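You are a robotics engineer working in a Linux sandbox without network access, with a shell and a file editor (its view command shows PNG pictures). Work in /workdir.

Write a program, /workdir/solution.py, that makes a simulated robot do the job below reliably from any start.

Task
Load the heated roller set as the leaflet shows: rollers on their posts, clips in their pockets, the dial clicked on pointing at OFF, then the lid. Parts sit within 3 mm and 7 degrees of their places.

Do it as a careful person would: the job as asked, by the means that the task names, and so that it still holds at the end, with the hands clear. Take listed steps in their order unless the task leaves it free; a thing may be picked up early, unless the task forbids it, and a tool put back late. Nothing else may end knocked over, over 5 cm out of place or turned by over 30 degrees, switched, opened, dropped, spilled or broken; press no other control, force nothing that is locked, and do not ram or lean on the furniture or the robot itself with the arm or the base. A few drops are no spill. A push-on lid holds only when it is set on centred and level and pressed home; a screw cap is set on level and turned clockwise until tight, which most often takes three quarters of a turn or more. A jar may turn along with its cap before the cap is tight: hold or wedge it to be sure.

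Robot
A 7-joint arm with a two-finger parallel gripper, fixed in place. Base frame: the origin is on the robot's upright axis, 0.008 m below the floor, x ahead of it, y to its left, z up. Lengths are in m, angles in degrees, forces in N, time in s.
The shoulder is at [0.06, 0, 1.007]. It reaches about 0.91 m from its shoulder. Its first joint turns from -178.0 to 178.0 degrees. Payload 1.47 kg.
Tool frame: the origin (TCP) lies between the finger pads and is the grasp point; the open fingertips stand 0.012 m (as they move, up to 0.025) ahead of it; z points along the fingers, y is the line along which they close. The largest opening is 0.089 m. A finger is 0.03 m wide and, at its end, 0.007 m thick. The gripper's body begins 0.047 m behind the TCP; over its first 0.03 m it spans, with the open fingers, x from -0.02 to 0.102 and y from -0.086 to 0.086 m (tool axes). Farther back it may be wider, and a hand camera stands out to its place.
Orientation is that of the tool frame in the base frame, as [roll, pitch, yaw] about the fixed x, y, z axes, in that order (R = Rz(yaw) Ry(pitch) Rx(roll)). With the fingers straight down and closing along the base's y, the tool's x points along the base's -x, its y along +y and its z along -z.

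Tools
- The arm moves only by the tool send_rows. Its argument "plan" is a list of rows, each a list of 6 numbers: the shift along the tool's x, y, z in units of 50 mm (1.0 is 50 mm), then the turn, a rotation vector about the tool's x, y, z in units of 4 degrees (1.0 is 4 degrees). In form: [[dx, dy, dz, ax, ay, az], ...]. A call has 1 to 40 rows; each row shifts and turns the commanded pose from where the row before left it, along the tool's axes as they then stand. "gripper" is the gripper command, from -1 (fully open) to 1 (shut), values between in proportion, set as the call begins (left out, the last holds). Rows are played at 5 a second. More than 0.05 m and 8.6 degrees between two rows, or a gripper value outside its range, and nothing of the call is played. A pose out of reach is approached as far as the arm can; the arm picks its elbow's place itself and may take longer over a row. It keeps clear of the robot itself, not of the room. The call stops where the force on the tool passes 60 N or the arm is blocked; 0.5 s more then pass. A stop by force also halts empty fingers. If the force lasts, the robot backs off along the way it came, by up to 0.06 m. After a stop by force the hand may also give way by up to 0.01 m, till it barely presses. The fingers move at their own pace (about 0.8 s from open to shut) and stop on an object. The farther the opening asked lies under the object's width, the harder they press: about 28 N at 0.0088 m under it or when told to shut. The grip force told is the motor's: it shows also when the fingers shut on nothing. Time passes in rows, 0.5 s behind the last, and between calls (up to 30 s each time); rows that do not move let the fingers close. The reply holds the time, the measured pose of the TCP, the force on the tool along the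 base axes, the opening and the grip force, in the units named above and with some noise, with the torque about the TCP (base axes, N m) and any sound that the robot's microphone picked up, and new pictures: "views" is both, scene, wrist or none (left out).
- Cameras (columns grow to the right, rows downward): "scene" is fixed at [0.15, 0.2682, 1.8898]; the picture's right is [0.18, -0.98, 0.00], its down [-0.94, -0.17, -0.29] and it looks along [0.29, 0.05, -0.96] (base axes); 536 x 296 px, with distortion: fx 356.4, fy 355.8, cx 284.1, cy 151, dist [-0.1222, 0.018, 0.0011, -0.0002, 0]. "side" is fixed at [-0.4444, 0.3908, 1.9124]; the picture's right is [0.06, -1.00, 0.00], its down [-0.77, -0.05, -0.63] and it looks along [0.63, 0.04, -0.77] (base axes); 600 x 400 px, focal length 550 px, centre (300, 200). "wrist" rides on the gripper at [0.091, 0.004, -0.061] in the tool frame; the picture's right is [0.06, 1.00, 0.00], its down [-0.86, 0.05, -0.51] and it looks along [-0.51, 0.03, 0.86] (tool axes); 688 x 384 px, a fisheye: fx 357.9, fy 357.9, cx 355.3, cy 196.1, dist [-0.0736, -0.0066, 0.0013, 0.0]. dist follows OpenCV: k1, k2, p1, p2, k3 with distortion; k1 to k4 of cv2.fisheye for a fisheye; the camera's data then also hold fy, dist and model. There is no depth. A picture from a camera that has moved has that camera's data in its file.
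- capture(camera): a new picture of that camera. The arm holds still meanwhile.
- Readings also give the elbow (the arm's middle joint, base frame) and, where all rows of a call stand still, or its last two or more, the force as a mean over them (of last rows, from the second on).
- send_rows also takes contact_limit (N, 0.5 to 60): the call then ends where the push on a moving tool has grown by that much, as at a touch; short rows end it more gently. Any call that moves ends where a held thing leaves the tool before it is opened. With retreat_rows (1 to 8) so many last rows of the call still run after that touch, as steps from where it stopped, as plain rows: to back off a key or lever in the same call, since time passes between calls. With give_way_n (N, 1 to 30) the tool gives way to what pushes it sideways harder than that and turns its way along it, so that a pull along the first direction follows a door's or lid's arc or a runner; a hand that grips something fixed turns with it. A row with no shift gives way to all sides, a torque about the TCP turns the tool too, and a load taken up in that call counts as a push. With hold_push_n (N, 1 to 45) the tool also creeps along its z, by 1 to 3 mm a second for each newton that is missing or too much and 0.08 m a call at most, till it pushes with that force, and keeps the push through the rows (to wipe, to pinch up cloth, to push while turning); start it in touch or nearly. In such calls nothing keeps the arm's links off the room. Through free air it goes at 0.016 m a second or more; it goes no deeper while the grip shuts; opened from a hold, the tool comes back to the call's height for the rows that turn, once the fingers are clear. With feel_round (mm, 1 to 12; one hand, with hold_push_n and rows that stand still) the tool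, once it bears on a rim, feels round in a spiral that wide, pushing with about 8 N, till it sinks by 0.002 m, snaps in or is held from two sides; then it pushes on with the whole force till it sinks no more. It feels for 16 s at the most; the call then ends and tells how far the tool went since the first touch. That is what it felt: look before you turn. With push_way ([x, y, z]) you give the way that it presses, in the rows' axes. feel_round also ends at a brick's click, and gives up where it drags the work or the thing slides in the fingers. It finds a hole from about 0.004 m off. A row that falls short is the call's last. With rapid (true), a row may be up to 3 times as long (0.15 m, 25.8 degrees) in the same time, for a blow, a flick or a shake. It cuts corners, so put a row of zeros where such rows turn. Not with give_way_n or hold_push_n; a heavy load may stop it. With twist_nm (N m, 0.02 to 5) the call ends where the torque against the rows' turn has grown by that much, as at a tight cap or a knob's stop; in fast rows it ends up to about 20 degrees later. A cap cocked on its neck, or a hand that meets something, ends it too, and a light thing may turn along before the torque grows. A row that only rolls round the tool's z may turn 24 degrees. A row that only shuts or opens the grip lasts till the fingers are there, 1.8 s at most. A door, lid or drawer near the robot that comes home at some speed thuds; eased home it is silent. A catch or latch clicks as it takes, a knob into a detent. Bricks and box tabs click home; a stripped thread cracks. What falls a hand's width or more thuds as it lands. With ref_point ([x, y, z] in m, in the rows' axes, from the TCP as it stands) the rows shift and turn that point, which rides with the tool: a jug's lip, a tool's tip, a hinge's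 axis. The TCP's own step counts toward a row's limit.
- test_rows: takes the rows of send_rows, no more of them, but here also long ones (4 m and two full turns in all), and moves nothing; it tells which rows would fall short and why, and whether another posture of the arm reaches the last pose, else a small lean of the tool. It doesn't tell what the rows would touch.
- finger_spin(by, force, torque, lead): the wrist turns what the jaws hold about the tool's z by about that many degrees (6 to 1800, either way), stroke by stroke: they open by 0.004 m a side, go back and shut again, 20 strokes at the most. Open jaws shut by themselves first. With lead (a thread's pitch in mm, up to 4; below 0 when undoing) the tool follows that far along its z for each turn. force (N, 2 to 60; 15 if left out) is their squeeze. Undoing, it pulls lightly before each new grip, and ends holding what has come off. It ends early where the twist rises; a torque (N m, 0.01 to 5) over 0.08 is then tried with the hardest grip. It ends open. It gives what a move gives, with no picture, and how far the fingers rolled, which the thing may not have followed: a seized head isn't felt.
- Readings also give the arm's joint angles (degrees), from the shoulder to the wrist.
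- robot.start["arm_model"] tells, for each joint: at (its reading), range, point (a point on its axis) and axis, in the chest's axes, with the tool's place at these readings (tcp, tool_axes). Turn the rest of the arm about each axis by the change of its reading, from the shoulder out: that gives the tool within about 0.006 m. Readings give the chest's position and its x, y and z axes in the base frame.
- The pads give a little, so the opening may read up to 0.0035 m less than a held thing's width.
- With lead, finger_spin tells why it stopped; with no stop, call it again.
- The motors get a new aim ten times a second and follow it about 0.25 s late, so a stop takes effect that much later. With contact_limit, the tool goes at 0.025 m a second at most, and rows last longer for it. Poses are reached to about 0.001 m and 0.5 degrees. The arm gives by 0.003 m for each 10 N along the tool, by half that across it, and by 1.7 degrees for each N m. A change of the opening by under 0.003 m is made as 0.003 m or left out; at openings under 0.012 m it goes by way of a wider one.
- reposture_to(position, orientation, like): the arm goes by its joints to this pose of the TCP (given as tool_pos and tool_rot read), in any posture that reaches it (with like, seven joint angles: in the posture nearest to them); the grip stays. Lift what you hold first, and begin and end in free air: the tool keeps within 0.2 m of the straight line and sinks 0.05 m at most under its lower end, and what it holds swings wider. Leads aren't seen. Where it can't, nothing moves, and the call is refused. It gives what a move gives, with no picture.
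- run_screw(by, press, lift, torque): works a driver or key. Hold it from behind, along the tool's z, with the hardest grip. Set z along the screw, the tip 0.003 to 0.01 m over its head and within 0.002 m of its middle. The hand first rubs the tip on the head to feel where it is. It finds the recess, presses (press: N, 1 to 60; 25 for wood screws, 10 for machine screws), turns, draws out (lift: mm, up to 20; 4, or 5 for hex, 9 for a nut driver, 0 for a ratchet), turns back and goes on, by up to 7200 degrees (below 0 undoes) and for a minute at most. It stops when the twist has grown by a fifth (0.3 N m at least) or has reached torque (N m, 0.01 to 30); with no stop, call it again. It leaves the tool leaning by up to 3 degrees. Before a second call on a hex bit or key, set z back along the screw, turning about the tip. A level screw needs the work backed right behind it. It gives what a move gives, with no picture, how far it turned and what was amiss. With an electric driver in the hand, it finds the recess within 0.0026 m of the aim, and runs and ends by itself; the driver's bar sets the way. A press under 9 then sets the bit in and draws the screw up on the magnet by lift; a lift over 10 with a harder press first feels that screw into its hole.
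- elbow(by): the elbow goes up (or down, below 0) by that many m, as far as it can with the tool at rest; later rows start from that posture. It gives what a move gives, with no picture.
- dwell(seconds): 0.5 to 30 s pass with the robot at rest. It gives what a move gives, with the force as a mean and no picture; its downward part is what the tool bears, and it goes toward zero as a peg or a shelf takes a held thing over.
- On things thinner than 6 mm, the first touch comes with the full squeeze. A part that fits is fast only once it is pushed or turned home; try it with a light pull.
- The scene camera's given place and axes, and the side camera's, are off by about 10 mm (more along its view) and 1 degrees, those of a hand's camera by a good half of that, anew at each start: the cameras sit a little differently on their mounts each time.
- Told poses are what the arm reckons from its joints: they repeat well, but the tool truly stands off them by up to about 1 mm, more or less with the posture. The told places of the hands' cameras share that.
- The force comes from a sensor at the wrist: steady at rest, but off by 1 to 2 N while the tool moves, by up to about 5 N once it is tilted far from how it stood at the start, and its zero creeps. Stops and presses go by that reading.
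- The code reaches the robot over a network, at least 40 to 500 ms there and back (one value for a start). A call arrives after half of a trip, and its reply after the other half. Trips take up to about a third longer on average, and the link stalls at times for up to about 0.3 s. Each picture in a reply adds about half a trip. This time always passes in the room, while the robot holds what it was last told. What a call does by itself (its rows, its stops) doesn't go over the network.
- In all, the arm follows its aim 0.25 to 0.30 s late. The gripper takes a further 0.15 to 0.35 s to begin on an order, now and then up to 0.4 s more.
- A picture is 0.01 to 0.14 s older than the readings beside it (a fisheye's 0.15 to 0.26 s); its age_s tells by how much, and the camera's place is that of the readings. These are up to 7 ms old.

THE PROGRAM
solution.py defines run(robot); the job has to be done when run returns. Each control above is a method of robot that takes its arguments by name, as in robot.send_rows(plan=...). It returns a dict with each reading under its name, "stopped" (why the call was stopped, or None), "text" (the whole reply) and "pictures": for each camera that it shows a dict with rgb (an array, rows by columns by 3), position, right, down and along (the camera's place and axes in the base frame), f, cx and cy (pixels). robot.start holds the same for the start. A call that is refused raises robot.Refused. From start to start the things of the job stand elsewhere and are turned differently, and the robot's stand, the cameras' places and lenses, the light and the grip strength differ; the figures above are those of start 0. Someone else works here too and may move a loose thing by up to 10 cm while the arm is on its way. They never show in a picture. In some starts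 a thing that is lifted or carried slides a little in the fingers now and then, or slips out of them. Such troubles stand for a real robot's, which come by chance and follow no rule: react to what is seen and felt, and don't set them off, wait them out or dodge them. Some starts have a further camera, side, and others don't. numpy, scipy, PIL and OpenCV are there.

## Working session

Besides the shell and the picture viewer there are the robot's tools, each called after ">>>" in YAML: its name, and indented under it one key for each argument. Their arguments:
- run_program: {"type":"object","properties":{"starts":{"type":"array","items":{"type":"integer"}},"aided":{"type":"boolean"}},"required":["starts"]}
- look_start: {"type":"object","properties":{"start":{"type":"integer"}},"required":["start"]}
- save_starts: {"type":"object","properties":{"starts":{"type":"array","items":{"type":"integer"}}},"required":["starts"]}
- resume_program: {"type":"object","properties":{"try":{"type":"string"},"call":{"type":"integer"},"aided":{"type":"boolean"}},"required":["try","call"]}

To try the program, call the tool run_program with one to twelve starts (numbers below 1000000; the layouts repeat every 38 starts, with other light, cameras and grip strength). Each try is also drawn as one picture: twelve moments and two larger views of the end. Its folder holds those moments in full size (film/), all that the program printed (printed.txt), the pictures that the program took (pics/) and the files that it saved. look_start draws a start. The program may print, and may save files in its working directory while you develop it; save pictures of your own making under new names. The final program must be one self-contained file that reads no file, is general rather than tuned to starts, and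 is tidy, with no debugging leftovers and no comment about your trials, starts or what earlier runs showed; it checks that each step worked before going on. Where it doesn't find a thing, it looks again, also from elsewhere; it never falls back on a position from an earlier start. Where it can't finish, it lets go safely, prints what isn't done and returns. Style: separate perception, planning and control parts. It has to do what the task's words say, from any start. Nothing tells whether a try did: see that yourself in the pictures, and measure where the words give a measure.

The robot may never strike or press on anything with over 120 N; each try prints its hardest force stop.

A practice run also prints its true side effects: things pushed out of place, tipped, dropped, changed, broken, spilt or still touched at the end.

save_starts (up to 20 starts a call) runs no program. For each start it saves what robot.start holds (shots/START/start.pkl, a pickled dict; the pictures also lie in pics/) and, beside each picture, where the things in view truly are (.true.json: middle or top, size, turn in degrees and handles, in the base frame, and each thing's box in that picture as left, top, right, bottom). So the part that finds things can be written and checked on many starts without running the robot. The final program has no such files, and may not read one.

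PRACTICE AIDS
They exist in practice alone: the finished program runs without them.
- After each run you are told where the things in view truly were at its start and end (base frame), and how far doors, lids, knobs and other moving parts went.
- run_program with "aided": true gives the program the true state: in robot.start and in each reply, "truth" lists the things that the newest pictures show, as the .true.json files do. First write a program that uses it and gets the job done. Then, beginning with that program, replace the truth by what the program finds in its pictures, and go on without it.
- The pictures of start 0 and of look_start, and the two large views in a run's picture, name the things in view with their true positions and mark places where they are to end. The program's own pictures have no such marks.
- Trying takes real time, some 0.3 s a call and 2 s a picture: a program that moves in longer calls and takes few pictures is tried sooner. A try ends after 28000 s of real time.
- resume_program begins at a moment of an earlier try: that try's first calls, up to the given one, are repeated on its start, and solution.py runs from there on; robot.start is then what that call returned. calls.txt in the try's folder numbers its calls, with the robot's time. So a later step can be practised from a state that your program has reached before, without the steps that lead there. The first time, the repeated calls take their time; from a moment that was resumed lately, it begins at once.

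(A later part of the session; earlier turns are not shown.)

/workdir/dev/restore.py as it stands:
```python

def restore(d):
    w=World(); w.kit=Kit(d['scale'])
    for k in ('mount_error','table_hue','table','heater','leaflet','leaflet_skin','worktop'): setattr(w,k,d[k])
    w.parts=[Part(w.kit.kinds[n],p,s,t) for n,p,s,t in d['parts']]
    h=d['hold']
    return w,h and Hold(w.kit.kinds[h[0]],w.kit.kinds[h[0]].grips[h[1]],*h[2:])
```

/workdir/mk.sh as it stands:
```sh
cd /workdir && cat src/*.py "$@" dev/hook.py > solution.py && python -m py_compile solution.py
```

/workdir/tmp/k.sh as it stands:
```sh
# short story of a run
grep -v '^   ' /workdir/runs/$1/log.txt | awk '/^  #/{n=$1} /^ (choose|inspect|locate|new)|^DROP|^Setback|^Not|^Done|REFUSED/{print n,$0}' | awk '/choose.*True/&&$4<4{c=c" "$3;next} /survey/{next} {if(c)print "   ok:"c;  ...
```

```bash
cd /workdir && cat src/40_control.py src/50_job.py
```

```text
# ======================================================================================
# Control
# ======================================================================================

# Where a part is tried in turn (mm along and across its seat) when it bears on the rim.
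NUDGES = {"clip": [(0, 0), (1.2, 0), (-1.2, 0), (0, 0.9), (0, -0.9)],
          "lid": [(0, 0), (1.5, 0), (-1.5, 0), (0, 1.5), (0, -1.5)]}


class Arm:
    """Moves the tool along poses and keeps the newest readings."""

    def __init__(self, robot):
        self.robot, self.reading, self.sounds = robot, robot.start, []
        self.aim = self.pose
        self.camera = inverse(self.pose) @ camera_pose(robot.start["pictures"]["wrist"])

    @property
    def pose(self):
        rotation = Rotation.from_euler("xyz", self.reading["tool_rot"], degrees=True)
        return pose(rotation.as_matrix(), self.reading["tool_pos"])

    @property
    def force(self):
        return np.array(self.reading.get("mean force", self.reading["wrist_force"]), float)

    @property
    def gap(self):
        return self.reading["finger_gap"]

    @property
    def is_wound(self):
        """Whether the elbow has wandered far to one side."""
        return abs(self.reading["joint angles"][2]) > 55

    def picture(self):
        return self.robot.capture(camera="wrist")["pictures"]["wrist"]

    def send(self, poses, gap=None, **options):
        """Plays one row for each pose. Returns why it stopped early, or None."""
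        if gap is not None:
            options["gripper"] = float(np.clip(1 - 2 * gap / FULL_GAP, -1, 1))
        for first in range(0, len(poses), 40):
            rows = []
            for target in poses[first:first + 40]:
                step = inverse(self.aim) @ target
                rows.append([*(step[:3, 3] / 0.05), *(rotation_vector(step[:3, :3]) / 4)])
                self.aim = target
            try:
                self.reading = self.robot.send_rows(plan=np.round(rows, 6).tolist(), **options)
            except self.robot.Refused as refusal:
                self.aim = self.pose
                raise Setback(f"a move was refused: {refusal}") from refusal
            trace("miss", (self.pose[:3, 3] - self.aim[:3, 3]) / MM)
            self.sounds.append(str(self.reading.get("heard")))
            stopped = self.reading["stopped"]
            if not stopped and not is_near(self.aim, self.pose, 0.02 + MM * length(self.force), 4):
                stopped = "the tool fell short"
            if stopped:
                self.aim = self.pose
                if "left the tool" in stopped:
                    raise Setback("the part slipped out of the fingers")
                return stopped
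        return None

    def glide(self, target, pace, settle=0, **options):
        """Goes straight to a near pose with at most `pace` metres a row, then rests."""
        return self.send(interpolate(self.aim, target, pace) + [target] * settle, **options)

    def steer(self, target, pace, touch):
        """Goes from where the tool truly is to a near pose. Returns whether it met something."""
        self.aim = self.pose
        return bool(self.glide(target, pace, contact_limit=touch))

    def lift(self, height, pace):
        poses = interpolate(self.aim, shifted(self.aim, height * Z), pace)
        return self.send([within_reach(p) for p in poses + poses[-1:] * 2])

    def rise(self):
        """Goes straight up to the lookout height."""
        if self.aim[2, 3] < LOOKOUT - 0.01:
            self.lift(LOOKOUT - self.aim[2, 3], 0.03)

    def set_gap(self, gap):
        return self.send([self.aim] * 3, gap)

    def feel_round(self, width, push):
        down = self.aim[:3, :3].T @ -Z
        self.send([self.aim] * 2, feel_round=width, hold_push_n=push, push_way=down.tolist())
        self.aim = self.pose

    def unwind(self, angle):
        """Rises and goes by the joints to a lookout, so that the elbow ends straight up."""
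        self.rise()
        for target in (station(angle, 0.44), station(bearing(self.aim[:3, 3]), 0.42)):
            angles = Rotation.from_matrix(target[:3, :3]).as_euler("xyz", degrees=True)
            with contextlib.suppress(self.robot.Refused):
                self.reading = self.robot.reposture_to(
                    position=target[:3, 3].tolist(), orientation=angles.tolist(),
                    like=posture(target)[0].tolist())
                self.aim = self.pose
                return


class Handler:
    """Takes parts, carries them and puts them down, by sight and by touch."""

    def __init__(self, arm, world):
        self.arm, self.world = arm, world
        self.hold, self.shunned = None, []

    @property
    def held(self):
        return self.hold and self.hold.part(self.arm.pose)

    def look(self):
        return self.world.view(self.arm.picture(), self.arm.pose, self.arm.gap)

    def travel(self, target, gap=None):
        """Goes over all things to above a pose, and from there down to it, ready to stop."""
        arm, target = self.arm, within_reach(target)
        route = Planner(self.world).route(arm.aim, target, max(arm.gap, gap or 0.0), self.hold)
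        arrives = is_near(route[-1], target, 0.001, 1)
        stopped = arm.send(route + [target] * 2 * arrives, gap)
        if not stopped and not arrives:
            stopped = arm.glide(target, 0.005, settle=2, contact_limit=5)
        if stopped:
            raise Setback(f"a move stopped: {stopped}")

    def pick_up(self, part, hold):
        """Takes a last look from just above the part, then closes the fingers around it.
        Leaves it where it is if that look calls for another grasp."""
        arm, world, name = self.arm, self.world, part.kind.name
        planned, was_sure = hold.tool(part.pose), part.seen_from == 0 or part.seat is not None
        self.travel(hold.standoff(part.pose), hold.pick_gap)
        part.seen_from = 1.0
        if part not in world.notice(self.look()) and not (was_sure and part in world.parts):
            world.refute(part)
            raise Setback(f"the {name} part does not lie as it seemed to")
        tool = hold.tool(part.pose)
        if (not is_near(tool, planned, 0.012, 12) or posture(tool)[1] > SPAN_LIMIT + 0.004
                or Planner(world, part.kind, part).clearance(tool, hold.pick_gap) < 0.0005):
            return
        world.forget(part)
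        self.shunned.append(tool)
        arm.aim = arm.pose
        arm.glide(within_reach(hold.standoff(part.pose)), 0.01)
        if arm.glide(tool, 0.005, contact_limit=4) and not is_near(arm.pose, tool, 0.002, 3):
            raise Setback(f"the fingers met something on their way down to the {name} part")
        arm.set_gap(0.0)
        if not self.fits(hold):
            raise Setback(f"the fingers did not close on the {name} part")
        inside = inverse(arm.pose) @ part.pose
        hold.inside = shifted(hold.inside, (inside[:3, 3] - hold.inside[:3, 3]) * (1, 0, 1))
        self.shunned.pop()
        self.hold = hold

    def fits(self, hold):
        return -0.0045 - hold.grip.give < self.arm.gap - hold.grip.width < 0.0025

    def regroup(self):
        """After a setback: keeps what is still in the fingers, or else opens them, and rises."""
        arm, hold = self.arm, self.hold
        self.hold = None
        if hold:
            arm.set_gap(0.0)
        if hold and arm.gap > 0.003:
            self.hold = hold
            hold.seat_tries *= self.fits(hold)
        elif arm.reading["grasp_force"] > 3:
            arm.set_gap(arm.gap + 0.008)
        arm.rise()

    def check_hold(self, view):
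        """Measures how the part sits in the fingers now."""
        seen = self.world.fit_held(view, self.held)
        if seen is not None:
            self.hold.inside = inverse(view.tool) @ seen

    def let_go(self):
        hold, self.hold = self.hold, None
        self.arm.set_gap(max(hold.release_gap, self.arm.gap + 0.004))
        self.arm.lift(0.045, 0.01)

    def deliver(self):
        """Takes the held part to a seat or, if it cannot go there as it is held, to the table."""
        hold, planner = self.hold, Planner(self.world, self.hold.kind)
        goal = planner.seat_for(hold) if hold.seat_tries > 0 else None
        hold.seat_tries -= 1
        if goal:
            self.put_in(goal)
        else:
            self.set_down()

    def set_down(self):
        """Stands or lays the held part on a free place of the table."""
        arm, world, hold, planner = self.arm, self.world, self.hold, Planner(self.world)
        spots = planner.free_spots(hold.kind, self.held.middle)
        goal = planner.stopover_for(hold, spots)
        if not goal:
            raise Setback(f"no place was found to set the {hold.kind.name} part down")
        self.travel(hold.tool(shifted(goal.place, 0.03 * Z)))
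        self.check_hold(self.look())
        if not arm.glide(hold.tool(shifted(goal.place, 0.003 * Z)), 0.004, contact_limit=4):
            arm.glide(hold.tool(shifted(goal.place, -0.015 * Z)), 0.001, contact_limit=3)
        self.let_go()
        part = Part(hold.kind, hold.kind.resting(goal.place[:3, :3], apply(goal.place, hold.kind.middle), world.table))
        world.parts.append(part)
        if part not in world.notice(self.look()):
            world.forget(part)
            raise Setback(f"the {hold.kind.name} part did not stay as it was set down")

    def sight_seat(self, view, kind, seat):
        """A pose in the heater's frame, in the base frame as this picture shows it."""
        fitted = self.world.follow_heater(view, apply(seat, kind.mouth * Z), self.held)
        if fitted is None:
            raise Setback("the heater is no longer where it was")
        place = self.world.heater @ seat
        place[2, 3] = (fitted @ seat)[2, 3]
        return place

    def line_up(self, goal):
        """Brings the held part over a seat, first above all rollers, then close to the seat.
        Returns the goal, which may be another by then, and its pose as last seen."""
        world, hold, kind = self.world, self.hold, self.hold.kind
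        high = ROLLER_HEIGHT * world.kit.mm + 0.009
        low = kind.mouth + 0.018 if kind.name in ("clip", "dial") else high
        level = high
        for _ in range(5):
            hover = hold.tool(shifted(world.heater @ goal.place, level * Z))
            self.travel(hover)
            if not self.fits(hold):
                raise Setback(f"the {kind.name} part has shifted in the fingers")
            view = self.look()
            self.check_hold(view)
            place = self.sight_seat(view, kind, goal.place)
            if is_near(hover, hold.tool(shifted(place, level * Z)), 0.006, 5):
                if level == low:
                    return goal, place
                level = low
            else:
                goal, level = Planner(world, kind).seat_for(hold), high
                if not goal:
                    break
        raise Setback(f"the {kind.name} part cannot be lined up with a seat as it is held")

    def lower_into(self, place):
        """Lowers the held part into its seat, feeling for it if it bears on the rim."""
        arm, hold, kind = self.arm, self.hold, self.hold.kind
        touch, entered = 6 if kind.is_round else 3, kind.mouth - 0.0035

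        def height():
            return arm.pose[2, 3] - hold.tool(place)[2, 3]

        def steer(level, pace, aside=(0, 0)):
            offset = pose(position=(aside[0] * MM, aside[1] * MM, level))
            return arm.steer(hold.tool(place @ offset), pace, touch)

        for above in (0.009, 0.006, 0.003):
            if steer(kind.mouth + above, 0.004):
                break
        if height() > kind.mouth + 0.0045:
            return False
        for aside in NUDGES.get(kind.name, [(0, 0)]):
            if any(aside):
                arm.glide(shifted(arm.aim, 0.003 * Z), 0.003)
                steer(kind.mouth + 0.002, 0.004, aside)
            steer(max(kind.mouth - 0.006, 0.0005), 0.0012, aside)
            trace("mouth", inverse(place)[:3, :3] @ (self.held.pose[:3, 3] - place[:3, 3] - kind.mouth * Z) / MM, arm.force, aside)
            if height() < entered:
                break
        if height() > entered and kind.is_round:
            arm.feel_round(4, 6)
            trace("felt", (self.held.pose[:3, 3] - place[:3, 3]) / MM, arm.reading["text"][-300:].replace("\n", " "))
        if 0.002 < height() < kind.mouth - 0.002:
            arm.glide(shifted(arm.aim, (0.001 - height()) * Z), 0.004, contact_limit=touch + 1)
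        trace("down", height() / MM, arm.force)
        return height() < min(entered, 0.03)

    def put_in(self, goal):
        """Carries the held part to its seat, sets it in, lets go and checks how it sits."""
        world, kind = self.world, self.hold.kind
        self.arm.sounds.clear()
        for _ in range(2):
            goal, place = self.line_up(goal)
            if self.lower_into(place):
                self.let_go()
                world.parts.append(Part(kind, world.heater @ goal.place, seat=goal.seat))
                self.check_seated(world.parts[-1])
                return
        raise Setback(f"the {kind.name} part did not go into its seat")

    def check_seated(self, part):
        if not self.world.confirm_seated(self.look(), [part]):
            self.world.forget(part)
            raise Setback(f"the {part.kind.name} part does not show in its seat")

    def press_home(self, dial):
        """Presses on the dial with the shut fingers, harder step by step, until it clicks."""
        arm, tool = self.arm, Planner(self.world, part=dial).press_pose(dial)
        self.travel(shifted(tool, 0.02 * Z), 0.0)
        rest = arm.force
        arm.steer(shifted(tool, -0.004 * Z), 0.0015, 4)
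        if abs(arm.pose[2, 3] - tool[2, 3]) > 0.003:
            raise Setback("the fingers did not find the top of the dial")
        touching = arm.aim
        for _ in range(16):
            load = arm.force - rest
            if self.heard_click() or load[2] > 52:
                break
            arm.glide(shifted(arm.aim, load * (0.15, 0.15, 0) * MM - 0.0025 * Z), 0.003, settle=2)
        trace("pressed", self.heard_click(), load)
        arm.glide(touching, 0.004)
        arm.glide(shifted(touching, 0.012 * Z), 0.004)
        arm.glide(shifted(touching, 0.03 * Z), 0.01, settle=4, gap=0.035)
        self.check_seated(dial)

    def heard_click(self):
        return any("snap" in sound or "click" in sound for sound in self.arm.sounds)


# ======================================================================================
# The job
# ======================================================================================

# Lookouts over the table: degrees from the heater's bearing, and distance from the shoulder.
NEAR_STATIONS = ((38, 0.44), (30, 0.64), (0, 0.6), (-36, 0.62), (-30, 0.42))
FAR_STATIONS = ((0, 0.36), (15, 0.52), (55, 0.62), (62, 0.4), (85, 0.5), (-16, 0.52), (-58, 0.6),
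                (-60, 0.4), (-85, 0.5))


class Scout:
    """Takes the hand's camera to where it can see, and gives the pictures to the world."""

    def __init__(self, handler):
        self.handler, self.arm, self.world = handler, handler.arm, handler.world

    def look_from_above(self, tool):
        """Rises, moves where nothing can be in the way, and takes a picture."""
        self.arm.rise()
        if self.arm.glide(tool, 0.04, settle=2, gap=None if self.handler.hold else FULL_GAP):
            raise Setback("the arm did not get to its lookout")
        return self.handler.look()

    def tour(self, middle, stations):
        for angle, distance in stations:
            yield self.look_from_above(station(middle + angle, distance))

    def close_views(self, spot):
        for tool in Planner(self.world).vantages(self.arm.camera, spot):
            self.handler.travel(tool, FULL_GAP)
            yield self.handler.look()

    def sight_heater(self, scene, views):
        """Looks along the table, first where the scene camera points, until the heater shows."""
        world = self.world
        first = bearing(apply(scene, Z * (world.table - scene[2, 3]) / scene[2, 2]))
        self.arm.unwind(first)
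        for view in self.tour(first, ((0, 0.44),) + NEAR_STATIONS + FAR_STATIONS):
            views.append(view)
            fit = find_heater(view, world.kit, world.table)
            if fit.support > 0.6:
                world.table_hue = view.table_hue
                return fit
        raise Setback("the heater was not found")

    def survey(self, scene):
        """Finds and measures the heater, then the table, the leaflet and the parts."""
        world, views = self.world, []
        fits = [self.sight_heater(scene, views)]
        deck = np.append(fits[0].pose[:2, 3], world.table + DECK * MM)
        views += self.tour(bearing(deck), NEAR_STATIONS)
        for yaw, lean in ((-100, 25), (-35, 0), (35, 25), (100, 0)):
            tool = facing(self.arm.camera, deck, bearing(deck) + yaw, lean, 0.35)
            tool[2, 3] = LOOKOUT - 0.045
            views.append(self.look_from_above(within_reach(tool)))
            fits.append(find_heater(views[-1], world.kit, world.table))
        world.measure(fits, views)
        further = self.tour(bearing(deck), FAR_STATIONS)
        while not world.chart(views):
            views.append(next(further, None))
            if views[-1] is None:
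                raise Setback("the leaflet was not found")
        for view in views:
            world.notice(view)

    def sight_heater_again(self):
        """Finds the heater anew from above, and checks on the parts around it."""
        world = self.world
        for offset in (0, 12, -12):
            view = self.look_from_above(station_over(apply(turned_about(SHOULDER, turn(Z, offset)), world.deck)))
            if world.follow_heater(view, DECK * world.kit.mm * Z, self.handler.held) is not None:
                return
        raise Setback("the heater was not found again")

    def inspect(self, spot, half):
        """Looks at a place from several sides to tell which parts are there and how they lie."""
        views = list(self.close_views(spot))
        if len(views) > 1:
            self.world.locate(views, spot, half)

    def search(self, near):
        """Looks for the missing parts around a point, then on the heater and all over the table."""
        world, middle = self.world, bearing(self.world.deck)
        near = np.append(near[:2], world.table + (0.07 if length((near - world.deck)[:2]) < 0.15 else 0.02))
        leads, done = [(0.0, near, 0.13)], []
        for views in ((), map(self.look_from_above, [station_over(near)]),
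                      self.tour(middle, NEAR_STATIONS), self.tour(middle, FAR_STATIONS)):
            world.hints = []
            for view in views if world.missing() else ():
                world.notice(view)
                if not world.missing():
                    return
            leads += [(length(hint - near), hint, 0.07) for hint in world.hints]
            for _ in range(3):
                leads = [lead for lead in leads if all(length(lead[1] - spot) > 0.045 for spot in done)]
                if leads and world.missing():
                    _, spot, half = min(leads, key=lambda lead: lead[0])
                    done.append(spot)
                    self.inspect(spot, half)
            halves = apply(world.heater, box((-75, 75), (0,), (DECK + 20,)) * world.kit.mm)
            leads += [(length(spot - near) - 0.05, spot, 0.13) for spot in halves]

    def verify(self):
        """Checks that the parts that could have been knocked out of their seats are still there."""
        world = self.world
        unsure = [part for part in world.seated if part.kind.name not in ROLLER_RADII]
        for view in self.close_views(np.mean([part.middle for part in unsure], axis=0)):
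            confirmed = world.confirm_seated(view, unsure)
            unsure = [part for part in unsure if part not in confirmed]
            if not unsure:
                return
        world.forget(*unsure)
        raise Setback(f"a {unsure[0].kind.name} part does not show in its seat", unsure[0].middle)


class Job:
    """Works through the leaflet's steps, and looks again after each setback."""

    # How many steps, and how many setbacks, may pass without one more part being seated.
    MOST_STEPS, MOST_SETBACKS = 45, 10

    def __init__(self, robot):
        self.scene = camera_pose(robot.start["pictures"]["scene"])
        self.arm, self.world = Arm(robot), World()
        self.handler = Handler(self.arm, self.world)
        self.scout = Scout(self.handler)
        self.surveyed = self.verified = self.clicked = False
        self.presses, self.trouble = 0, None

    def due(self):
        return next((name for name in ORDER if self.world.free_seats(name)), None)

    def recover(self):
        self.handler.regroup()
        self.scout.sight_heater_again()
        if not self.handler.hold:
            self.scout.search(self.trouble)
        self.trouble, self.verified = None, False

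    def doubt(self, parts):
        """Forgets how some parts lie, so that they are looked for again."""
        self.trouble = parts[0].middle if parts else self.world.deck
        self.world.refute(*parts)

    def take(self, name):
        if self.arm.is_wound:
            self.arm.unwind(bearing(self.arm.aim[:3, 3]))
        part, hold = next_pick(self.world, name, self.handler.shunned)
        if not part:
            self.doubt(self.world.strays() or self.world.loose(name))
            raise Setback(f"no {name} part was found that the hand can take")
        self.handler.pick_up(part, hold)

    def step(self):
        """Does the one thing that is due next."""
        name = self.due()
        if not self.surveyed:
            self.scout.survey(self.scene)
            self.surveyed, self.trouble = True, None
            trace("survey", self.world)
            if self.world.missing():
                raise Setback("some parts have not shown yet", self.world.deck)
        elif self.trouble is not None:
            self.recover()
        elif self.handler.hold:
            self.handler.deliver()
            if self.world.strays():
                self.doubt(self.world.strays())
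        elif name in ("dial", "lid") and not self.verified:
            self.scout.verify()
            self.verified = True
        elif name == "lid" and not self.clicked and self.presses < 3:
            self.presses += 1
            try:
                self.handler.press_home(next(p for p in self.world.seated if p.kind.name == "dial"))
            finally:
                self.clicked = self.handler.heard_click()
        else:
            self.take(name)

    def work(self):
        most_seated = steps = setbacks = 0
        while self.due() and steps < self.MOST_STEPS and setbacks < self.MOST_SETBACKS:
            steps += 1
            try:
                self.step()
            except Setback as setback:
                print(f"Setback: {setback}")
                if self.trouble is None:
                    self.trouble = self.arm.pose[:3, 3] if setback.place is None else setback.place
                setbacks += 1
            if len(self.world.seated) > most_seated:
                most_seated, steps, setbacks = len(self.world.seated), 0, 0

    def finish(self):
        """Sets down what is still held, takes the hand clear and reports."""
        for _ in range(2):
            with contextlib.suppress(Setback):
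                self.handler.regroup()
                if self.handler.hold:
                    self.handler.set_down()
        undone = [f"{len(self.world.free_seats(name))} x {name}" for name in ORDER
                  if self.world.free_seats(name)]
        undone += ["the dial's click"] * (not self.clicked)
        print("Not done: " + ", ".join(undone) if undone else "Done: the set is loaded and closed.")


def run(robot):
    job = Job(robot)
    job.work()
    job.finish()
```

```bash
cd /workdir && cat dev/drops.py; cat dev/hook.py; for s in 133 140 136; do echo == $s; sh tmp/k.sh 024_start$s 40; done
```

```text
# ---- practice only: lets parts fall on purpose to exercise the recovery ----
_travel=Handler.travel
_DR=dict(rng=None,n=0)
def _travel2(self,target,gap=None):
    if _DR['rng'] is None: _DR['rng']=np.random.default_rng(int(abs(self.world.heater[0,3])*1e6))
    rng,arm,hold=_DR['rng'],self.arm,self.hold
    if hold and not getattr(hold,'diced',0):
        hold.diced=1
        if _DR['n']<6 and rng.random()<dict(clip=.3,dial=.7,lid=.6).get(hold.kind.name,.1)*(1 if hold.seat_tries>0 else .1):
            _DR['n']+=1
            route=Planner(self.world).route(arm.aim,within_reach(target),arm.gap,hold)
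            k=int(rng.uniform(5,14)) if hold.kind.name!='lid' else int(rng.uniform(5,20))
            while k>5 and hold.kind.name!='lid' and rng.random()<.97 and (np.abs(apply(inverse(self.world.heater),route[:k][-1][:3,3])[:2])<(.16,.12)).all(): k-=1
            arm.send(route[:k])
            tilt=turn(toward(rng.uniform(0,360)),rng.uniform(0,4 if hold.kind.name=='lid' else 15))
            arm.glide(within_reach(pose(tilt@arm.aim[:3,:3],arm.aim[:3,3])),.03)
            arm.set_gap(arm.gap+.012)
            print('DROP',hold.kind.name,k,len(route),_REC.n)
            raise Setback('the part slipped out of the fingers')
    return _travel(self,target,gap)
Handler.travel=_travel2

# ---- development recorder (not part of the final program) ----
import pickle as _pk, sys as _sys, time as _time, traceback as _tb
class _Rec:
    def __init__(s, robot):
        s._r=robot; s.start=robot.start; s.Refused=robot.Refused; s.n=0; s.last=robot.start
    def __getattr__(s,name):
        f=getattr(s._r,name)
        def call(**kw):
            s.n+=1
            if s.n>1300: raise SystemError('dev call cap')
            try: r=f(**kw)
            except s.Refused as e:
                print(f'  #{s.n} {name} REFUSED {e}'); raise
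            if 'tool_pos' in r:
                s.last=r
                o={k:(round(v,2) if isinstance(v,float) else v) for k,v in kw.items() if k not in('plan','position','orientation','like','push_way')}
                extra={k:v for k,v in r.items() if k not in ('stopped','text','time','tool_pos','tool_rot','wrist_force','mean force','torque','finger_gap','grasp_force','joint angles','elbow','chest position','chest axes','pictures','truth',"joints allow a turn about the tool's z of")}
                print(f"  #{s.n} t={r['time']} {name[:4]}{len(kw.get('plan',[]))} {o or ''} p={r['tool_pos']} r={r['tool_rot']} F={r.get('mean force',r['wrist_force'])} gap={r['finger_gap']} g={r['grasp_force']} q={[round(x) for x in r['joint angles']]} {(r['stopped'] or '')[:70]} {({k:v for k,v in extra.items() if not k.startswith('stopped in')}) or ''}")
            elif name=='test_rows':
                if 'every row' not in r['text']: print(f'  #{s.n} test',r['text'][:200])
            if r.get('pictures'):
                print(f'  #{s.n} picture',list(r['pictures']))
                _pk.dump(({k:v for k,v in s.last.items() if k!='pictures'},r),open(f'p{s.n:04d}.pkl','wb'))
            return r
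        return call
_run=run
def run(robot):
    global _REC
    out=_sys.stdout; _sys.stdout=open('log.txt','w',buffering=1); t=_time.process_time()
    np.set_printoptions(precision=4,suppress=True,linewidth=200)
    _REC=_Rec(robot)
    try: _run(_REC)
    except Exception:
        _tb.print_exc(file=_sys.stdout); raise
    finally:
        _sys.stdout.close(); _sys.stdout=out
        print(''.join([l[:160] for l in open('log.txt') if not l.startswith(' ')][-3:]),'cpu',round(_time.process_time()-t))
def trace(tag,*a):
    r=lambda x:np.round(x,2)
    if tag=='survey':
        w=a[0]; print('survey',w.heater[:3,3],round(heading(w.heater[:3,0]),1),round(w.kit.scale,4),len(w.parts),w.missing())
        _pk.dump((w.mount_error,w.heater,w.kit.scale,w.table_hue,w.worktop,w.leaflet),open('cal.pkl','wb'))
        for p in w.parts: print(' part',p.kind.name,p.middle,round(radius(p.middle),2),p.upright)
    elif a and isinstance(a[0],View):
        v,f,g=a; d=v.tool[:3,:3].T@(f.pose[:3,3]-g[:3,3])/MM; e=v.tool[:3,:3].T@rotation_vector(f.pose[:3,:3]@g[:3,:3].T)
        print(f' {tag} #{_REC.n} s={f.support:.2f} d={r(d)} e={r(e)}')
        if f.probes is not None:
            o,q=f.probes.edges(); _pk.dump((f.pose,g,f.support,f.probes.pixels,o,q),open(f'f{_REC.n:04d}_{tag}.pkl','wb'))
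    else: print(('   ' if tag=='miss' else ' ')+tag,*[r(x) if isinstance(x,(float,np.ndarray)) else x for x in a])

def _state(h):
    w=h.world; d=h.hold
    return dict(camera=h.arm.camera,mount_error=w.mount_error,table_hue=w.table_hue,scale=w.kit.scale,table=w.table,heater=w.heater,leaflet=w.leaflet,leaflet_skin=w.leaflet_skin,worktop=w.worktop,
      parts=[(p.kind.name,p.pose,p.seen_from,p.seat) for p in w.parts],hold=d and (d.kind.name,[g is d.grip for g in d.kind.grips].index(True),d.inside,d.play,d.seat_tries),aim=h.arm.aim)
_look=Handler.look
def _look2(self):
    v=_look(self); _pk.dump(_state(self),open(f'w{_REC.n:04d}.pkl','wb')); return v
Handler.look=_look2
_step=Job.step
def _step2(self):
    _pk.dump(dict(_state(self.handler),job=dict(verified=self.verified,clicked=self.clicked,trouble=self.trouble)),open(f's{_REC.n:04d}.pkl','wb'))
    print(f' step s{_REC.n:04d} cpu={_time.process_time():.0f}',self.due()); return _step(self)
Job.step=_step2
_inspect=Scout.inspect
def _inspect2(self,spot,half):
    print(' inspect',spot,half); return _inspect(self,spot,half)
Scout.inspect=_inspect2
== 133
#54 inspect [0.1241 0.3981 0.7681] 0.13
#62 locate large [0.16 0.41 0.77] [-0. 1. -0.] 0.98
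 ok: large
#71 DROP large 9 20 71
#76 inspect [0.3698 0.191 0.7681] 0.13
#84 locate large [0.41 0.17 0.77] [-0.02 1. 0. ] 0.99
 ok: large
#101 choose large 22.52 [0.16 0.41 0.77] False
#104 choose large 10.3 [0.16 0.41 0.77] False
 ok: large
#121 choose large 23.07 [0.41 0.17 0.77] False
#135 choose large 5.95 [0.4 0.51 0.77] False
 ok: large
#168 choose large 28.68 [0.12 0.39 0.78] False
#171 new medium [0.06 0.46 0.78] 0.7
#182 choose large 5.84 [-0.07 0.63 0.76] False
#185 new clip [0.11 0.6 0.77] 0.78
 ok: large medium medium medium medium
#273 DROP medium 10 22 273
#278 inspect [0.4222 0.1629 0.7681] 0.13
#286 locate medium [0.46 0.16 0.76] [ 0. 1. -0.] 0.91
#286 choose medium 9.51 [0.46 0.16 0.76] False
#289 choose medium 22.89 [0.47 0.16 0.76] False
#303 choose medium 6.73 [0.59 0.39 0.76] False
 ok: medium
#326 DROP medium 5 22 326
#331 inspect [0.5959 0.3862 0.7681] 0.13
#339 locate medium [0.61 0.32 0.76] [0.04 1. 0. ] 0.99
#339 choose medium 22.38 [0.61 0.32 0.76] False
#353 choose medium 6.75 [0.58 0.3 0.76] False
 ok: medium small small small small clip
#463 DROP clip 12 37 463
#468 inspect [0.1477 0.6275 0.7681] 0.13
#476 locate clip [0.17 0.65 0.76] [ 0. 1. -0.07] 0.93
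 ok: clip clip clip
#538 choose clip 29.2 [0.17 0.65 0.76] False
#543 fingers met something on their way down to clip part
#546 inspect [0.1709 0.6423 0.7681] 0.13
#554 locate clip [0.17 0.65 0.76] [-0. 1. -0.07] 0.95
#554 choose clip 33.03 [0.17 0.65 0.76] False
== 140
#228 DROP clip 12 19 228
#233 inspect [0.3963 0.4388 0.7626] 0.13
#241 locate clip [0.38 0.4 0.76] [-1. -0. 0.] 0.86
 ok: clip clip
#279 choose clip 4.09 [0.39 0.63 0.76] True
#288 DROP clip 7 20 288
#293 inspect [0.3912 0.6299 0.7626] 0.13
#301 locate clip [0.44 0.58 0.75] [-0. 1. -0.07] 0.87
#303 choose clip 8.5 [0.38 0.4 0.76] False
 ok: clip
#326 DROP clip 13 35 326
#331 inspect [0.3367 0.4032 0.7626] 0.13
#339 locate clip [0.39 0.43 0.76] [0. 0. 1.] 0.84
 ok: clip
#364 choose clip 22.95 [0.44 0.58 0.75] False
#378 choose clip 9.03 [0.42 0.53 0.75] False
 ok: clip dial
#428 DROP dial 10 21 428
#433 inspect [0.3359 0.5003 0.7626] 0.13
#441 locate dial [0.43 0.45 0.75] [-0. -0. -1.] 0.91
#444 choose dial 30.1 [0.43 0.45 0.75] False
#458 choose dial 9.32 [0.37 0.51 0.75] False
#461 dial part does not lie as it seemed to
#464 inspect [0.385 0.5161 0.7626] 0.13
#472 locate dial [0.37 0.52 0.75] [0.01 1. 0. ] 0.84
#477 choose dial 9.47 [0.37 0.52 0.75] False
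 ok: dial
#500 DROP dial 12 24 500
#505 inspect [0.4104 0.4902 0.7626] 0.13
#513 locate dial [0.41 0.5 0.75] [0.04 0.01 1. ] 0.84
 ok: dial dial
#551 choose lid 2.76 [ 0.81 -0.12 0.79] False
 ok: lid
#573 DROP lid 11 23 573
#578 inspect [0.6989 0.0975 0.7626] 0.13
#589 inspect [ 0.6377 -0.0328 0.7626] 0.07
#597 inspect [0.5766 0.2515 0.8057] 0.13
#605 locate lid [0.5 0.28 0.83] [-0.02 -0.01 1. ] 0.34
#605 inspect [0.4661 0.3431 0.8057] 0.13
#613 locate lid [0.5 0.28 0.83] [ 0.01 -0.04 1. ] 0.35
== 136
#187 DROP small 6 18 187
#192 inspect [0.5863 0.0342 0.7618] 0.13
#200 locate small [0.67 0.04 0.75] [-0.05 1. -0. ] 1.01
 ok: small small
#236 choose small 20.91 [0.67 0.04 0.75] False
#239 choose small 20.76 [0.67 0.04 0.75] False
#253 choose small 7.37 [0.66 0.05 0.75] False
 ok: small
#276 DROP small 9 20 276
#281 inspect [0.6459 0.0745 0.7618] 0.13
#289 locate small [0.61 0.09 0.75] [-0.02 1. 0. ] 0.99
#291 choose small 20.98 [0.61 0.09 0.75] False
#305 choose small 7.58 [0.61 0.08 0.75] False
 ok: small clip
#346 DROP clip 10 20 346
#351 inspect [0.2629 0.4754 0.7618] 0.13
#359 locate clip [0.23 0.46 0.75] [-0. 1. -0.07] 0.89
 ok: clip clip clip
#410 DROP clip 11 24 410
#415 inspect [0.2253 0.3712 0.7618] 0.13
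#423 locate clip [0. 0. 0.02] [0. 0. 1.] 0.0
#426 inspect [0.4101 0.1664 0.8044] 0.13
#434 locate clip [0. 0. 0.02] [0. 0. 1.] 0.0
#434 inspect [0.4904 0.2837 0.8044] 0.13
#442 locate clip [0. 0. 0.02] [0. 0. 1.] 0.0
#453 inspect [ 0.9511 -0.1981 0.7618] 0.07
#460 a move stopped: tool fell short
#464 inspect [0.2253 0.3712 0.7618] 0.13
#465 a move stopped: tool fell short
#468 inspect [0.2253 0.3712 0.7618] 0.13
#469 a move stopped: tool fell short
#472 inspect [0.2253 0.3712 0.7618] 0.13
#473 a move stopped: tool fell short
#476 inspect [0.2253 0.3712 0.7618] 0.13
#477 a move stopped: tool fell short
#480 inspect [0.2253 0.3712 0.7618] 0.13
#481 a move stopped: tool fell short
#484 inspect [0.2253 0.3712 0.7618] 0.13
#485 a move stopped: tool fell short
#488 inspect [0.2253 0.3712 0.7618] 0.13
```

```bash
cd /workdir && cat dev/lib.py; cat tmp/f.py; cat dev/ed.py; cat mkres.sh
```

```text
import glob,pickle,json,time,sys,os
os.environ['OPENBLAS_NUM_THREADS']='1'
for _f in sorted(glob.glob('/workdir/src/*.py')): exec(compile(open(_f).read(),_f,'exec'))
np.set_printoptions(precision=3,suppress=True,linewidth=200)
def tool_of(r): return pose(Rotation.from_euler('xyz',r['tool_rot'],degrees=True).as_matrix(),r['tool_pos'])
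def loadv(f,mount=np.eye(4),hue=None):
    r,c=pickle.load(open(f,'rb')); return View(c['pictures']['wrist'],tool_of(r),r['finger_gap'],mount,hue)
def truth(s): return json.load(open(f'/workdir/shots/{s%38}/pics/000_scene.true.json'))['things']
def draw(view,fits,sc=2,crop=None):
    im=cv2.resize(view.rgb.astype(np.uint8),None,fx=sc,fy=sc,interpolation=cv2.INTER_CUBIC)
    for f in fits:
        if f.probes is None: continue
        p=f.probes; o,r=p.edges()
        for q,oo,rr in zip(p.pixels,o,r):
            cv2.circle(im,tuple(((q+.5)*sc-.5).round().astype(int)),1 if sc>1.5 else 0,(0,255,0) if rr>.2 and abs(oo)<1.3 else (255,0,255),-1)
        cv2.putText(im,f'{f.support:.2f}',tuple((p.pixels.max(0)*sc).astype(int)),0,.45,(255,255,0))
    if crop is not None:
        c=(np.array(crop[0])*sc).astype(int); h=crop[1]; im=np.pad(im,((h,h),(h,h),(0,0))); c=np.clip(c,0,[int(688*sc),int(384*sc)]); im=im[c[1]:c[1]+2*h,c[0]:c[0]+2*h]
    return im
def show(ims,cols=2,out='/workdir/tmp/a.png'):
    ims=[np.dstack([np.uint8(i*255)]*3) if i.ndim==2 else np.uint8(i) for i in ims]
    while len(ims)%cols: ims.append(np.zeros_like(ims[0]))
    cv2.imwrite(out,np.vstack([np.hstack(ims[i:i+cols]) for i in range(0,len(ims),cols)])[...,::-1])
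CAL=pickle.load(open('/workdir/tmp/cal.pkl','rb'))
def cv(f):
    s=int(f.split('start')[1].split('/')[0]); return loadv(f,CAL[s][0],CAL[s][3])
def tri(obs):
    r=least_squares(lambda x:np.concatenate([v.project(x)-p for v,p in obs]),obs[0][0].on_level(obs[0][1],.8)); return r.x,np.abs(r.fun).max()
def tune(groups,basis,free=(0,1,5),reach=4,scale=1):
    "groups: list of (shape,place,scale,[views or (view,blockers)]); basis(p_mm,outward,paint,is_mark)->dict name:(n,3) displacement"
    rows=[];rhs=[];w=[];gi=[]
    for g,(shape,place,sc,views) in enumerate(groups):
        for v in views:
            v,b=v if isinstance(v,tuple) else (v,None)
            P=Probes([v],shape,place,b,2000)
            if len(P.points)<12: continue
            P.scan(reach); o,r=P.edges()
            B=basis(P.own_points/sc/MM,P.paints,P.is_mark)
            J=[((v.project(apply(place,P.own_points+d*sc*1e-4))-P.pixels)*P.normals).sum(1)*10 for d in B.values()]
            K=np.zeros((len(groups)*len(free),len(o)))
            for i,k in enumerate(free): K[g*len(free)+i]=P.shifts(place@small_motion(np.eye(6)[k]*.1)@inverse(place))*10
            rows.append(np.vstack([J,K]).T); rhs.append(o); w.append(r)
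    A=np.vstack(rows); b=np.concatenate(rhs); w=np.concatenate(w); x=np.zeros(A.shape[1])
    for sp in (3,2,1,1,.6,.6,.6):
        W=w/(1+((b-A@x)/sp)**2); N=A.T@(A*W[:,None])+1e-2*np.eye(len(x)); x=np.linalg.solve(N,A.T@(W*b))
    sd=np.sqrt(np.diag(np.linalg.inv(N)))
    print(' '.join(f'{k}={a:.2f}({s:.2f})' for k,a,s in zip(B,x,sd)),'med',round(np.median(abs(b)[w>.3]),2),round(np.median(abs(b-A@x)[w>.3]),2))
def trace(*a): pass

exec(open('/workdir/dev/restore.py').read())
def at(run,n):
    d=glob.glob(f'/workdir/runs/{run}')[0]; w,h=restore(pickle.load(open(f'{d}/w{n:04d}.pkl','rb')))
    return w,h,loadv(f'{d}/p{n:04d}.pkl',w.mount_error,w.table_hue)
def sub(f,a,b):
    f=glob.glob(f'/workdir/src/{f}*')[0]; s=open(f).read(); assert s.count(a)==1,(f,s.count(a),a); open(f,'w').write(s.replace(a,b))

def state(run,n):
    d=glob.glob(f'/workdir/runs/{run}')[0]; D=pickle.load(open(f'{d}/s{n:04d}.pkl','rb')); return (*restore(D),D)
def plan_view(w,c,half=.3,tools=(),size=600):
    im=np.full((size,size,3),255,np.uint8); f=lambda p:((np.asarray(p)[...,:2]-c[:2])*(1,-1)/half*size/2+size/2).round().astype(np.int32)
    cv2.polylines(im,[f(w.worktop)],True,(0,160,0))
    col=dict(large=(200,180,0),medium=(0,100,255),small=(255,80,160),clip=(120,120,120),dial=(0,0,0),lid=(0,120,120))
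    for b in w.fixed_bodies(): cv2.polylines(im,[cv2.convexHull(f(b))],True,(0,0,0))
    for p in w.parts:
        for b in p.bodies: cv2.polylines(im,[cv2.convexHull(f(b))],True,col[p.kind.name],2)
    for r in (.6,.7,.8): cv2.circle(im,tuple(map(int,f(SHOULDER))),int(r/half*size/2),(220,220,220))
    for t,g in tools:
        for b in hand_pieces(g): cv2.polylines(im,[cv2.convexHull(f(apply(t,b)))],True,(255,0,0))
    return im
# usage: f.py cols scale run:call[:tags] ...   draws stored fits on stored pictures
import sys,glob,pickle,numpy as np,cv2
cols,sc=int(sys.argv[1]),float(sys.argv[2]); ims=[]
crop=None
for a in sys.argv[3:]:
    if a.startswith('crop='): crop=[int(x) for x in a[5:].split(',')]; continue
    p=a.split(':'); d=glob.glob(f'/workdir/runs/{p[0]}')[0]; n=int(p[1])
    r,c=pickle.load(open(f'{d}/p{n:04d}.pkl','rb'))
    im=cv2.resize(np.asarray(list(c['pictures'].values())[0]['rgb'],np.uint8),None,fx=sc,fy=sc,interpolation=cv2.INTER_CUBIC)
    txt=a
    for f in sorted(glob.glob(f'{d}/f{n:04d}_*.pkl')):
        tag=f.split('_')[-1][:-4]
        if len(p)>2 and tag not in p[2].split(','): continue
        P,g,s,px,o,q=pickle.load(open(f,'rb')); txt+=f' {tag}={s:.2f}'
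        for u,oo,rr in zip(px,o,q): cv2.circle(im,tuple(((u+.5)*sc-.5).round().astype(int)),1 if sc>1.6 else 0,(0,255,0) if rr>.2 and abs(oo)<1.5 else (255,0,255),-1)
    if crop: im=np.ascontiguousarray(im[int(crop[1]*sc):int(crop[3]*sc),int(crop[0]*sc):int(crop[2]*sc)])
    cv2.putText(im,txt,(3,12),0,.42,(255,255,0)); ims.append(im)
while len(ims)%cols: ims.append(np.zeros_like(ims[0]))
cv2.imwrite('/workdir/tmp/a.png',np.vstack([np.hstack(ims[i:i+cols]) for i in range(0,len(ims),cols)])[...,::-1])
import glob
def sub(f,a,b):
    f=glob.glob(f'/workdir/src/{f}*')[0]; s=open(f).read(); assert s.count(a)==1,(f,s.count(a),a); open(f,'w').write(s.replace(a,b))
def between(f,a,b,new):
    f=glob.glob(f'/workdir/src/{f}*')[0]; s=open(f).read(); assert s.count(a)==1,(f,s.count(a),a); i=s.index(a); j=s.index(b,i+len(a)) if b else len(s); open(f,'w').write(s[:i]+new+s[j:])
# usage: sh mkres.sh runs/X/sNNNN.pkl [extra.py]
cd /workdir && python - "$1" <<'E'
import sys
open('tmp/resume.py','w').write(open('dev/restore.py').read()+f"""
import pickle
_D=pickle.loads({open(sys.argv[1],'rb').read()!r})
_init=Job.__init__
def _init2(self,robot):
    robot.start=dict(robot.dwell(seconds=.5)); robot.start['pictures']=robot.capture(camera='wrist')['pictures']; robot.start['pictures']['scene']=robot.start['pictures']['wrist']
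    _init(self,robot); w,self.handler.hold=restore(_D); self.world.__dict__.update(w.__dict__); self.surveyed=True; self.__dict__.update(_D.get('job',{{}}))
Job.__init__=_init2
""")
E
sh mk.sh tmp/resume.py $2
```

```bash
cd /workdir && awk '/#451 /,/#474 /' runs/024_start136/log.txt | grep -v picture | cut -c1-230; echo; grep -n "#54[6-9] \|#55[0-2] " runs/021_start128/log.txt | cut -c1-250
```

```text
  #452 t=956.5 send8 {'gripper': -1.0} p=[0.4778, -0.0015, 1.1205] r=[179.9, -19.9, -0.5] F=[-0.69, -0.02, -0.59] gap=0.0885 g=0.1 q=[-59, -40, 40, 122, 33, 72, -27]  
   miss [-2.2  -1.26  0.5 ]
 inspect [ 0.9511 -0.1981  0.7618] 0.07
  #454 t=961.3 send18 {'gripper': -1.0} p=[0.8594, -0.1432, 0.8996] r=[179.8, -45.1, -52.8] F=[0.12, -0.42, -0.24] gap=0.0885 g=0.2 q=[-157, -78, 111, 51, 37, 45, 43]  
   miss [-3.34 -4.87  0.26]
  #456 t=964.8 send12 {'gripper': -1.0} p=[0.8494, -0.1887, 0.9137] r=[179.8, -30.0, -13.0] F=[0.01, -0.17, -0.38] gap=0.0885 g=0.1 q=[-174, -64, 136, 49, 48, 49, -18]  
   miss [-3.85 -4.83  0.09]
  #458 t=967.9 send10 {'gripper': -1.0} p=[0.8751, -0.2201, 0.8993] r=[179.9, -44.7, 7.0] F=[0.01, 0.02, -0.16] gap=0.0885 g=0.0 q=[-175, -76, 114, 47, 101, 54, -59]  
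   miss [-4.45 -4.63 -0.04]
  #460 t=970.0 send9 {'gripper': -1.0} p=[0.8485, -0.2262, 0.8997] r=[179.5, -44.6, 20.9] F=[-0.3, -0.4, -0.5] gap=0.0885 g=0.2 q=[-175, -86, 87, 52, 130, 78, -71]  {'out of reach, approached as far as the arm can': 'row 5 (row 5:
   miss [ 7.28 -1.27  0.36]
Setback: a move stopped: the tool fell short
 step s0460 cpu=37 clip
  #461 t=971.0 send10  p=[0.8475, -0.226, 0.9137] r=[179.6, -44.6, 20.8] F=[-0.1, 0.0, -0.4] gap=0.0885 g=0.1 q=[-175, -85, 87, 52, 129, 79, -70]  {'out of reach, approached as far as the arm can': 'row 1 (row 1: joint 1 at its en
   miss [  32.57   -9.43 -206.3 ]
  #462 t=972.0 send9  p=[0.8475, -0.2248, 0.9251] r=[179.6, -44.6, 20.8] F=[-0.1, -0.2, -0.2] gap=0.0885 g=0.0 q=[-175, -84, 87, 52, 129, 79, -70]  {'out of reach, approached as far as the arm can': 'row 1 (row 1: joint 1 at its e
   miss [  32.69   -8.18 -194.9 ]
  #463 t=977.2 send22 {'gripper': -1.0} p=[0.3973, 0.1936, 1.1211] r=[-179.9, -20.1, 29.8] F=[-0.67, -0.41, -0.62] gap=0.0885 g=0.0 q=[-79, -83, 36, 121, 70, 119, -56]  
   miss [-0.97 -1.44  1.1 ]
 heater #464 s=0.90 d=[-0.35  0.13 -0.29] e=[0.05 0.02 0.02]
 inspect [0.2253 0.3712 0.7618] 0.13
  #465 t=980.6 send18 {'gripper': -1.0} p=[0.2703, 0.3495, 0.9749] r=[176.2, -22.3, -28.8] F=[-0.4, -0.3, -0.5] gap=0.0885 g=0.0 q=[-59, -116, 42, 117, 73, 128, 32]  {'out of reach, approached as far as the arm can': "row 11 (row 
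   miss [ 72.03 -45.5   61.29]
Setback: a move stopped: the tool fell short
 step s0465 cpu=37 clip
  #466 t=982.8 send7  p=[0.2712, 0.3495, 1.12] r=[176.2, -22.2, -28.8] F=[-0.32, -0.5, -0.16] gap=0.0885 g=0.1 q=[-64, -91, 36, 97, 59, 128, 29]  
   miss [0.9 0.  0. ]
  #467 t=985.8 send11 {'gripper': -1.0} p=[0.399, 0.1953, 1.1201] r=[179.9, -20.0, 30.0] F=[0.1, -0.52, -0.55] gap=0.0885 g=0.0 q=[-70, -76, 40, 121, 65, 109, -52]  
   miss [1.04 0.6  0.1 ]
 heater #468 s=0.94 d=[0.45 0.28 0.03] e=[0.03 0.03 0.04]
 inspect [0.2253 0.3712 0.7618] 0.13
  #469 t=989.2 send18 {'gripper': -1.0} p=[0.2709, 0.3524, 0.9725] r=[175.9, -22.7, -29.1] F=[-0.3, -0.6, -0.4] gap=0.0885 g=0.1 q=[-59, -116, 42, 116, 74, 127, 32]  {'out of reach, approached as far as the arm can': "row 11 (row 
   miss [ 72.63 -42.6   58.89]
Setback: a move stopped: the tool fell short
 step s0469 cpu=37 clip
  #470 t=991.4 send7  p=[0.2714, 0.3521, 1.1199] r=[175.9, -22.6, -29.0] F=[-0.24, -0.3, 0.07] gap=0.0885 g=0.1 q=[-64, -91, 36, 96, 60, 128, 30]  
   miss [ 0.5 -0.3 -0.1]
  #471 t=994.4 send11 {'gripper': -1.0} p=[0.399, 0.1939, 1.1187] r=[-179.7, -19.8, 29.8] F=[-0.13, -0.53, -0.65] gap=0.0885 g=0.0 q=[-71, -77, 40, 121, 66, 110, -53]  
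   miss [ 0.54 -0.77 -1.3 ]
 heater #472 s=0.90 d=[-0.25 -0.34 -0.07] e=[0.05 0.01 0.02]
 inspect [0.2253 0.3712 0.7618] 0.13
  #473 t=997.8 send18 {'gripper': -1.0} p=[0.2706, 0.3519, 0.9715] r=[175.9, -22.5, -29.4] F=[-0.4, -0.4, -0.4] gap=0.0885 g=0.0 q=[-59, -116, 43, 116, 73, 127, 33]  {'out of reach, approached as far as the arm can': "row 11 (row 
   miss [ 72.33 -43.1   57.89]
Setback: a move stopped: the tool fell short
 step s0473 cpu=37 clip
  #474 t=1000.0 send7  p=[0.2711, 0.3511, 1.1212] r=[175.9, -22.3, -29.3] F=[-0.34, -0.39, -0.33] gap=0.0885 g=0.1 q=[-64, -90, 37, 96, 59, 128, 30]  

1247:  #546 t=1140.2 send17 {'gripper': -1.0} p=[-0.0008, 0.5583, 0.9067] r=[178.1, -1.5, -168.1] F=[0.05, -0.23, 0.12] gap=0.0888 g=0.1 q=[-58, -22, 150, 102, 15, 58, -106]  
1249:  #547 picture ['wrist']
1252:  #548 t=1148.6 send37 {'gripper': -1.0} p=[-0.0785, 0.5763, 0.9093] r=[-179.7, 2.3, -35.3] F=[-0.04, -0.06, 0.06] gap=0.0888 g=0.0 q=[-65, -26, 166, 94, 9, 60, 133]  
1254:  #549 picture ['wrist']
1255:  #550 t=1150.2 send13 {'gripper': -1.0} p=[-0.0884, 0.5786, 0.9093] r=[-177.2, -1.2, -29.6] F=[0.3, 0.0, 0.1] gap=0.0888 g=0.1 q=[-66, -27, 170, 92, 2, 61, 133]  {'out of reach, approached as far as the arm can': "row 4 (row 4: the arm would me
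1259:  #551 t=1152.1 send10  p=[-0.0889, 0.5779, 1.0519] r=[-176.8, -0.7, -29.7] F=[0.3, 0.0, 2.2] gap=0.0888 g=0.0 q=[-61, -24, 162, 73, 5, 82, 131] stopped in row 7: the arm was blocked (arm near the robot's body); the {'stops so far': 1}
1261:  #552 t=1153.7 send5  p=[-0.0886, 0.5776, 1.1165] r=[-177.0, -1.0, -29.7] F=[0.22, -0.18, 0.44] gap=0.0888 g=0.1 q=[-67, -29, 168, 54, 3, 96, 132]  {'stops so far': 1}
```

```bash
cd /workdir && grep -n "DROP lid" runs/024_start133/log.txt runs/024_start140/log.txt runs/021*/log.txt; awk '/DROP lid/{f=1} f' runs/024_start133/log.txt | grep picture | head -8;  awk '/DROP lid/{f=1} f' runs/024_start140/log.txt | grep picture | head -8
```

```text
runs/024_start133/log.txt:1528:DROP lid 13 26 651
runs/024_start133/log.txt:1693:DROP lid 14 20 740
runs/024_start140/log.txt:1397:DROP lid 11 23 573
  #656 picture ['wrist']
  #658 picture ['wrist']
  #660 picture ['wrist']
  #662 picture ['wrist']
  #664 picture ['wrist']
  #667 picture ['wrist']
  #669 picture ['wrist']
  #671 picture ['wrist']
  #578 picture ['wrist']
  #580 picture ['wrist']
  #582 picture ['wrist']
  #584 picture ['wrist']
  #586 picture ['wrist']
  #589 picture ['wrist']
  #591 picture ['wrist']
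  #593 picture ['wrist']
```

```bash
cd /workdir && awk '/DROP lid 14/{f=1} f' runs/024_start133/log.txt | grep picture | head -5; python tmp/f.py 2 1 024_start140:578:x 024_start140:582:x 024_start133:745:x 024_start133:749:x
```

```text
  #745 picture ['wrist']
  #747 picture ['wrist']
  #749 picture ['wrist']
  #751 picture ['wrist']
  #753 picture ['wrist']
```

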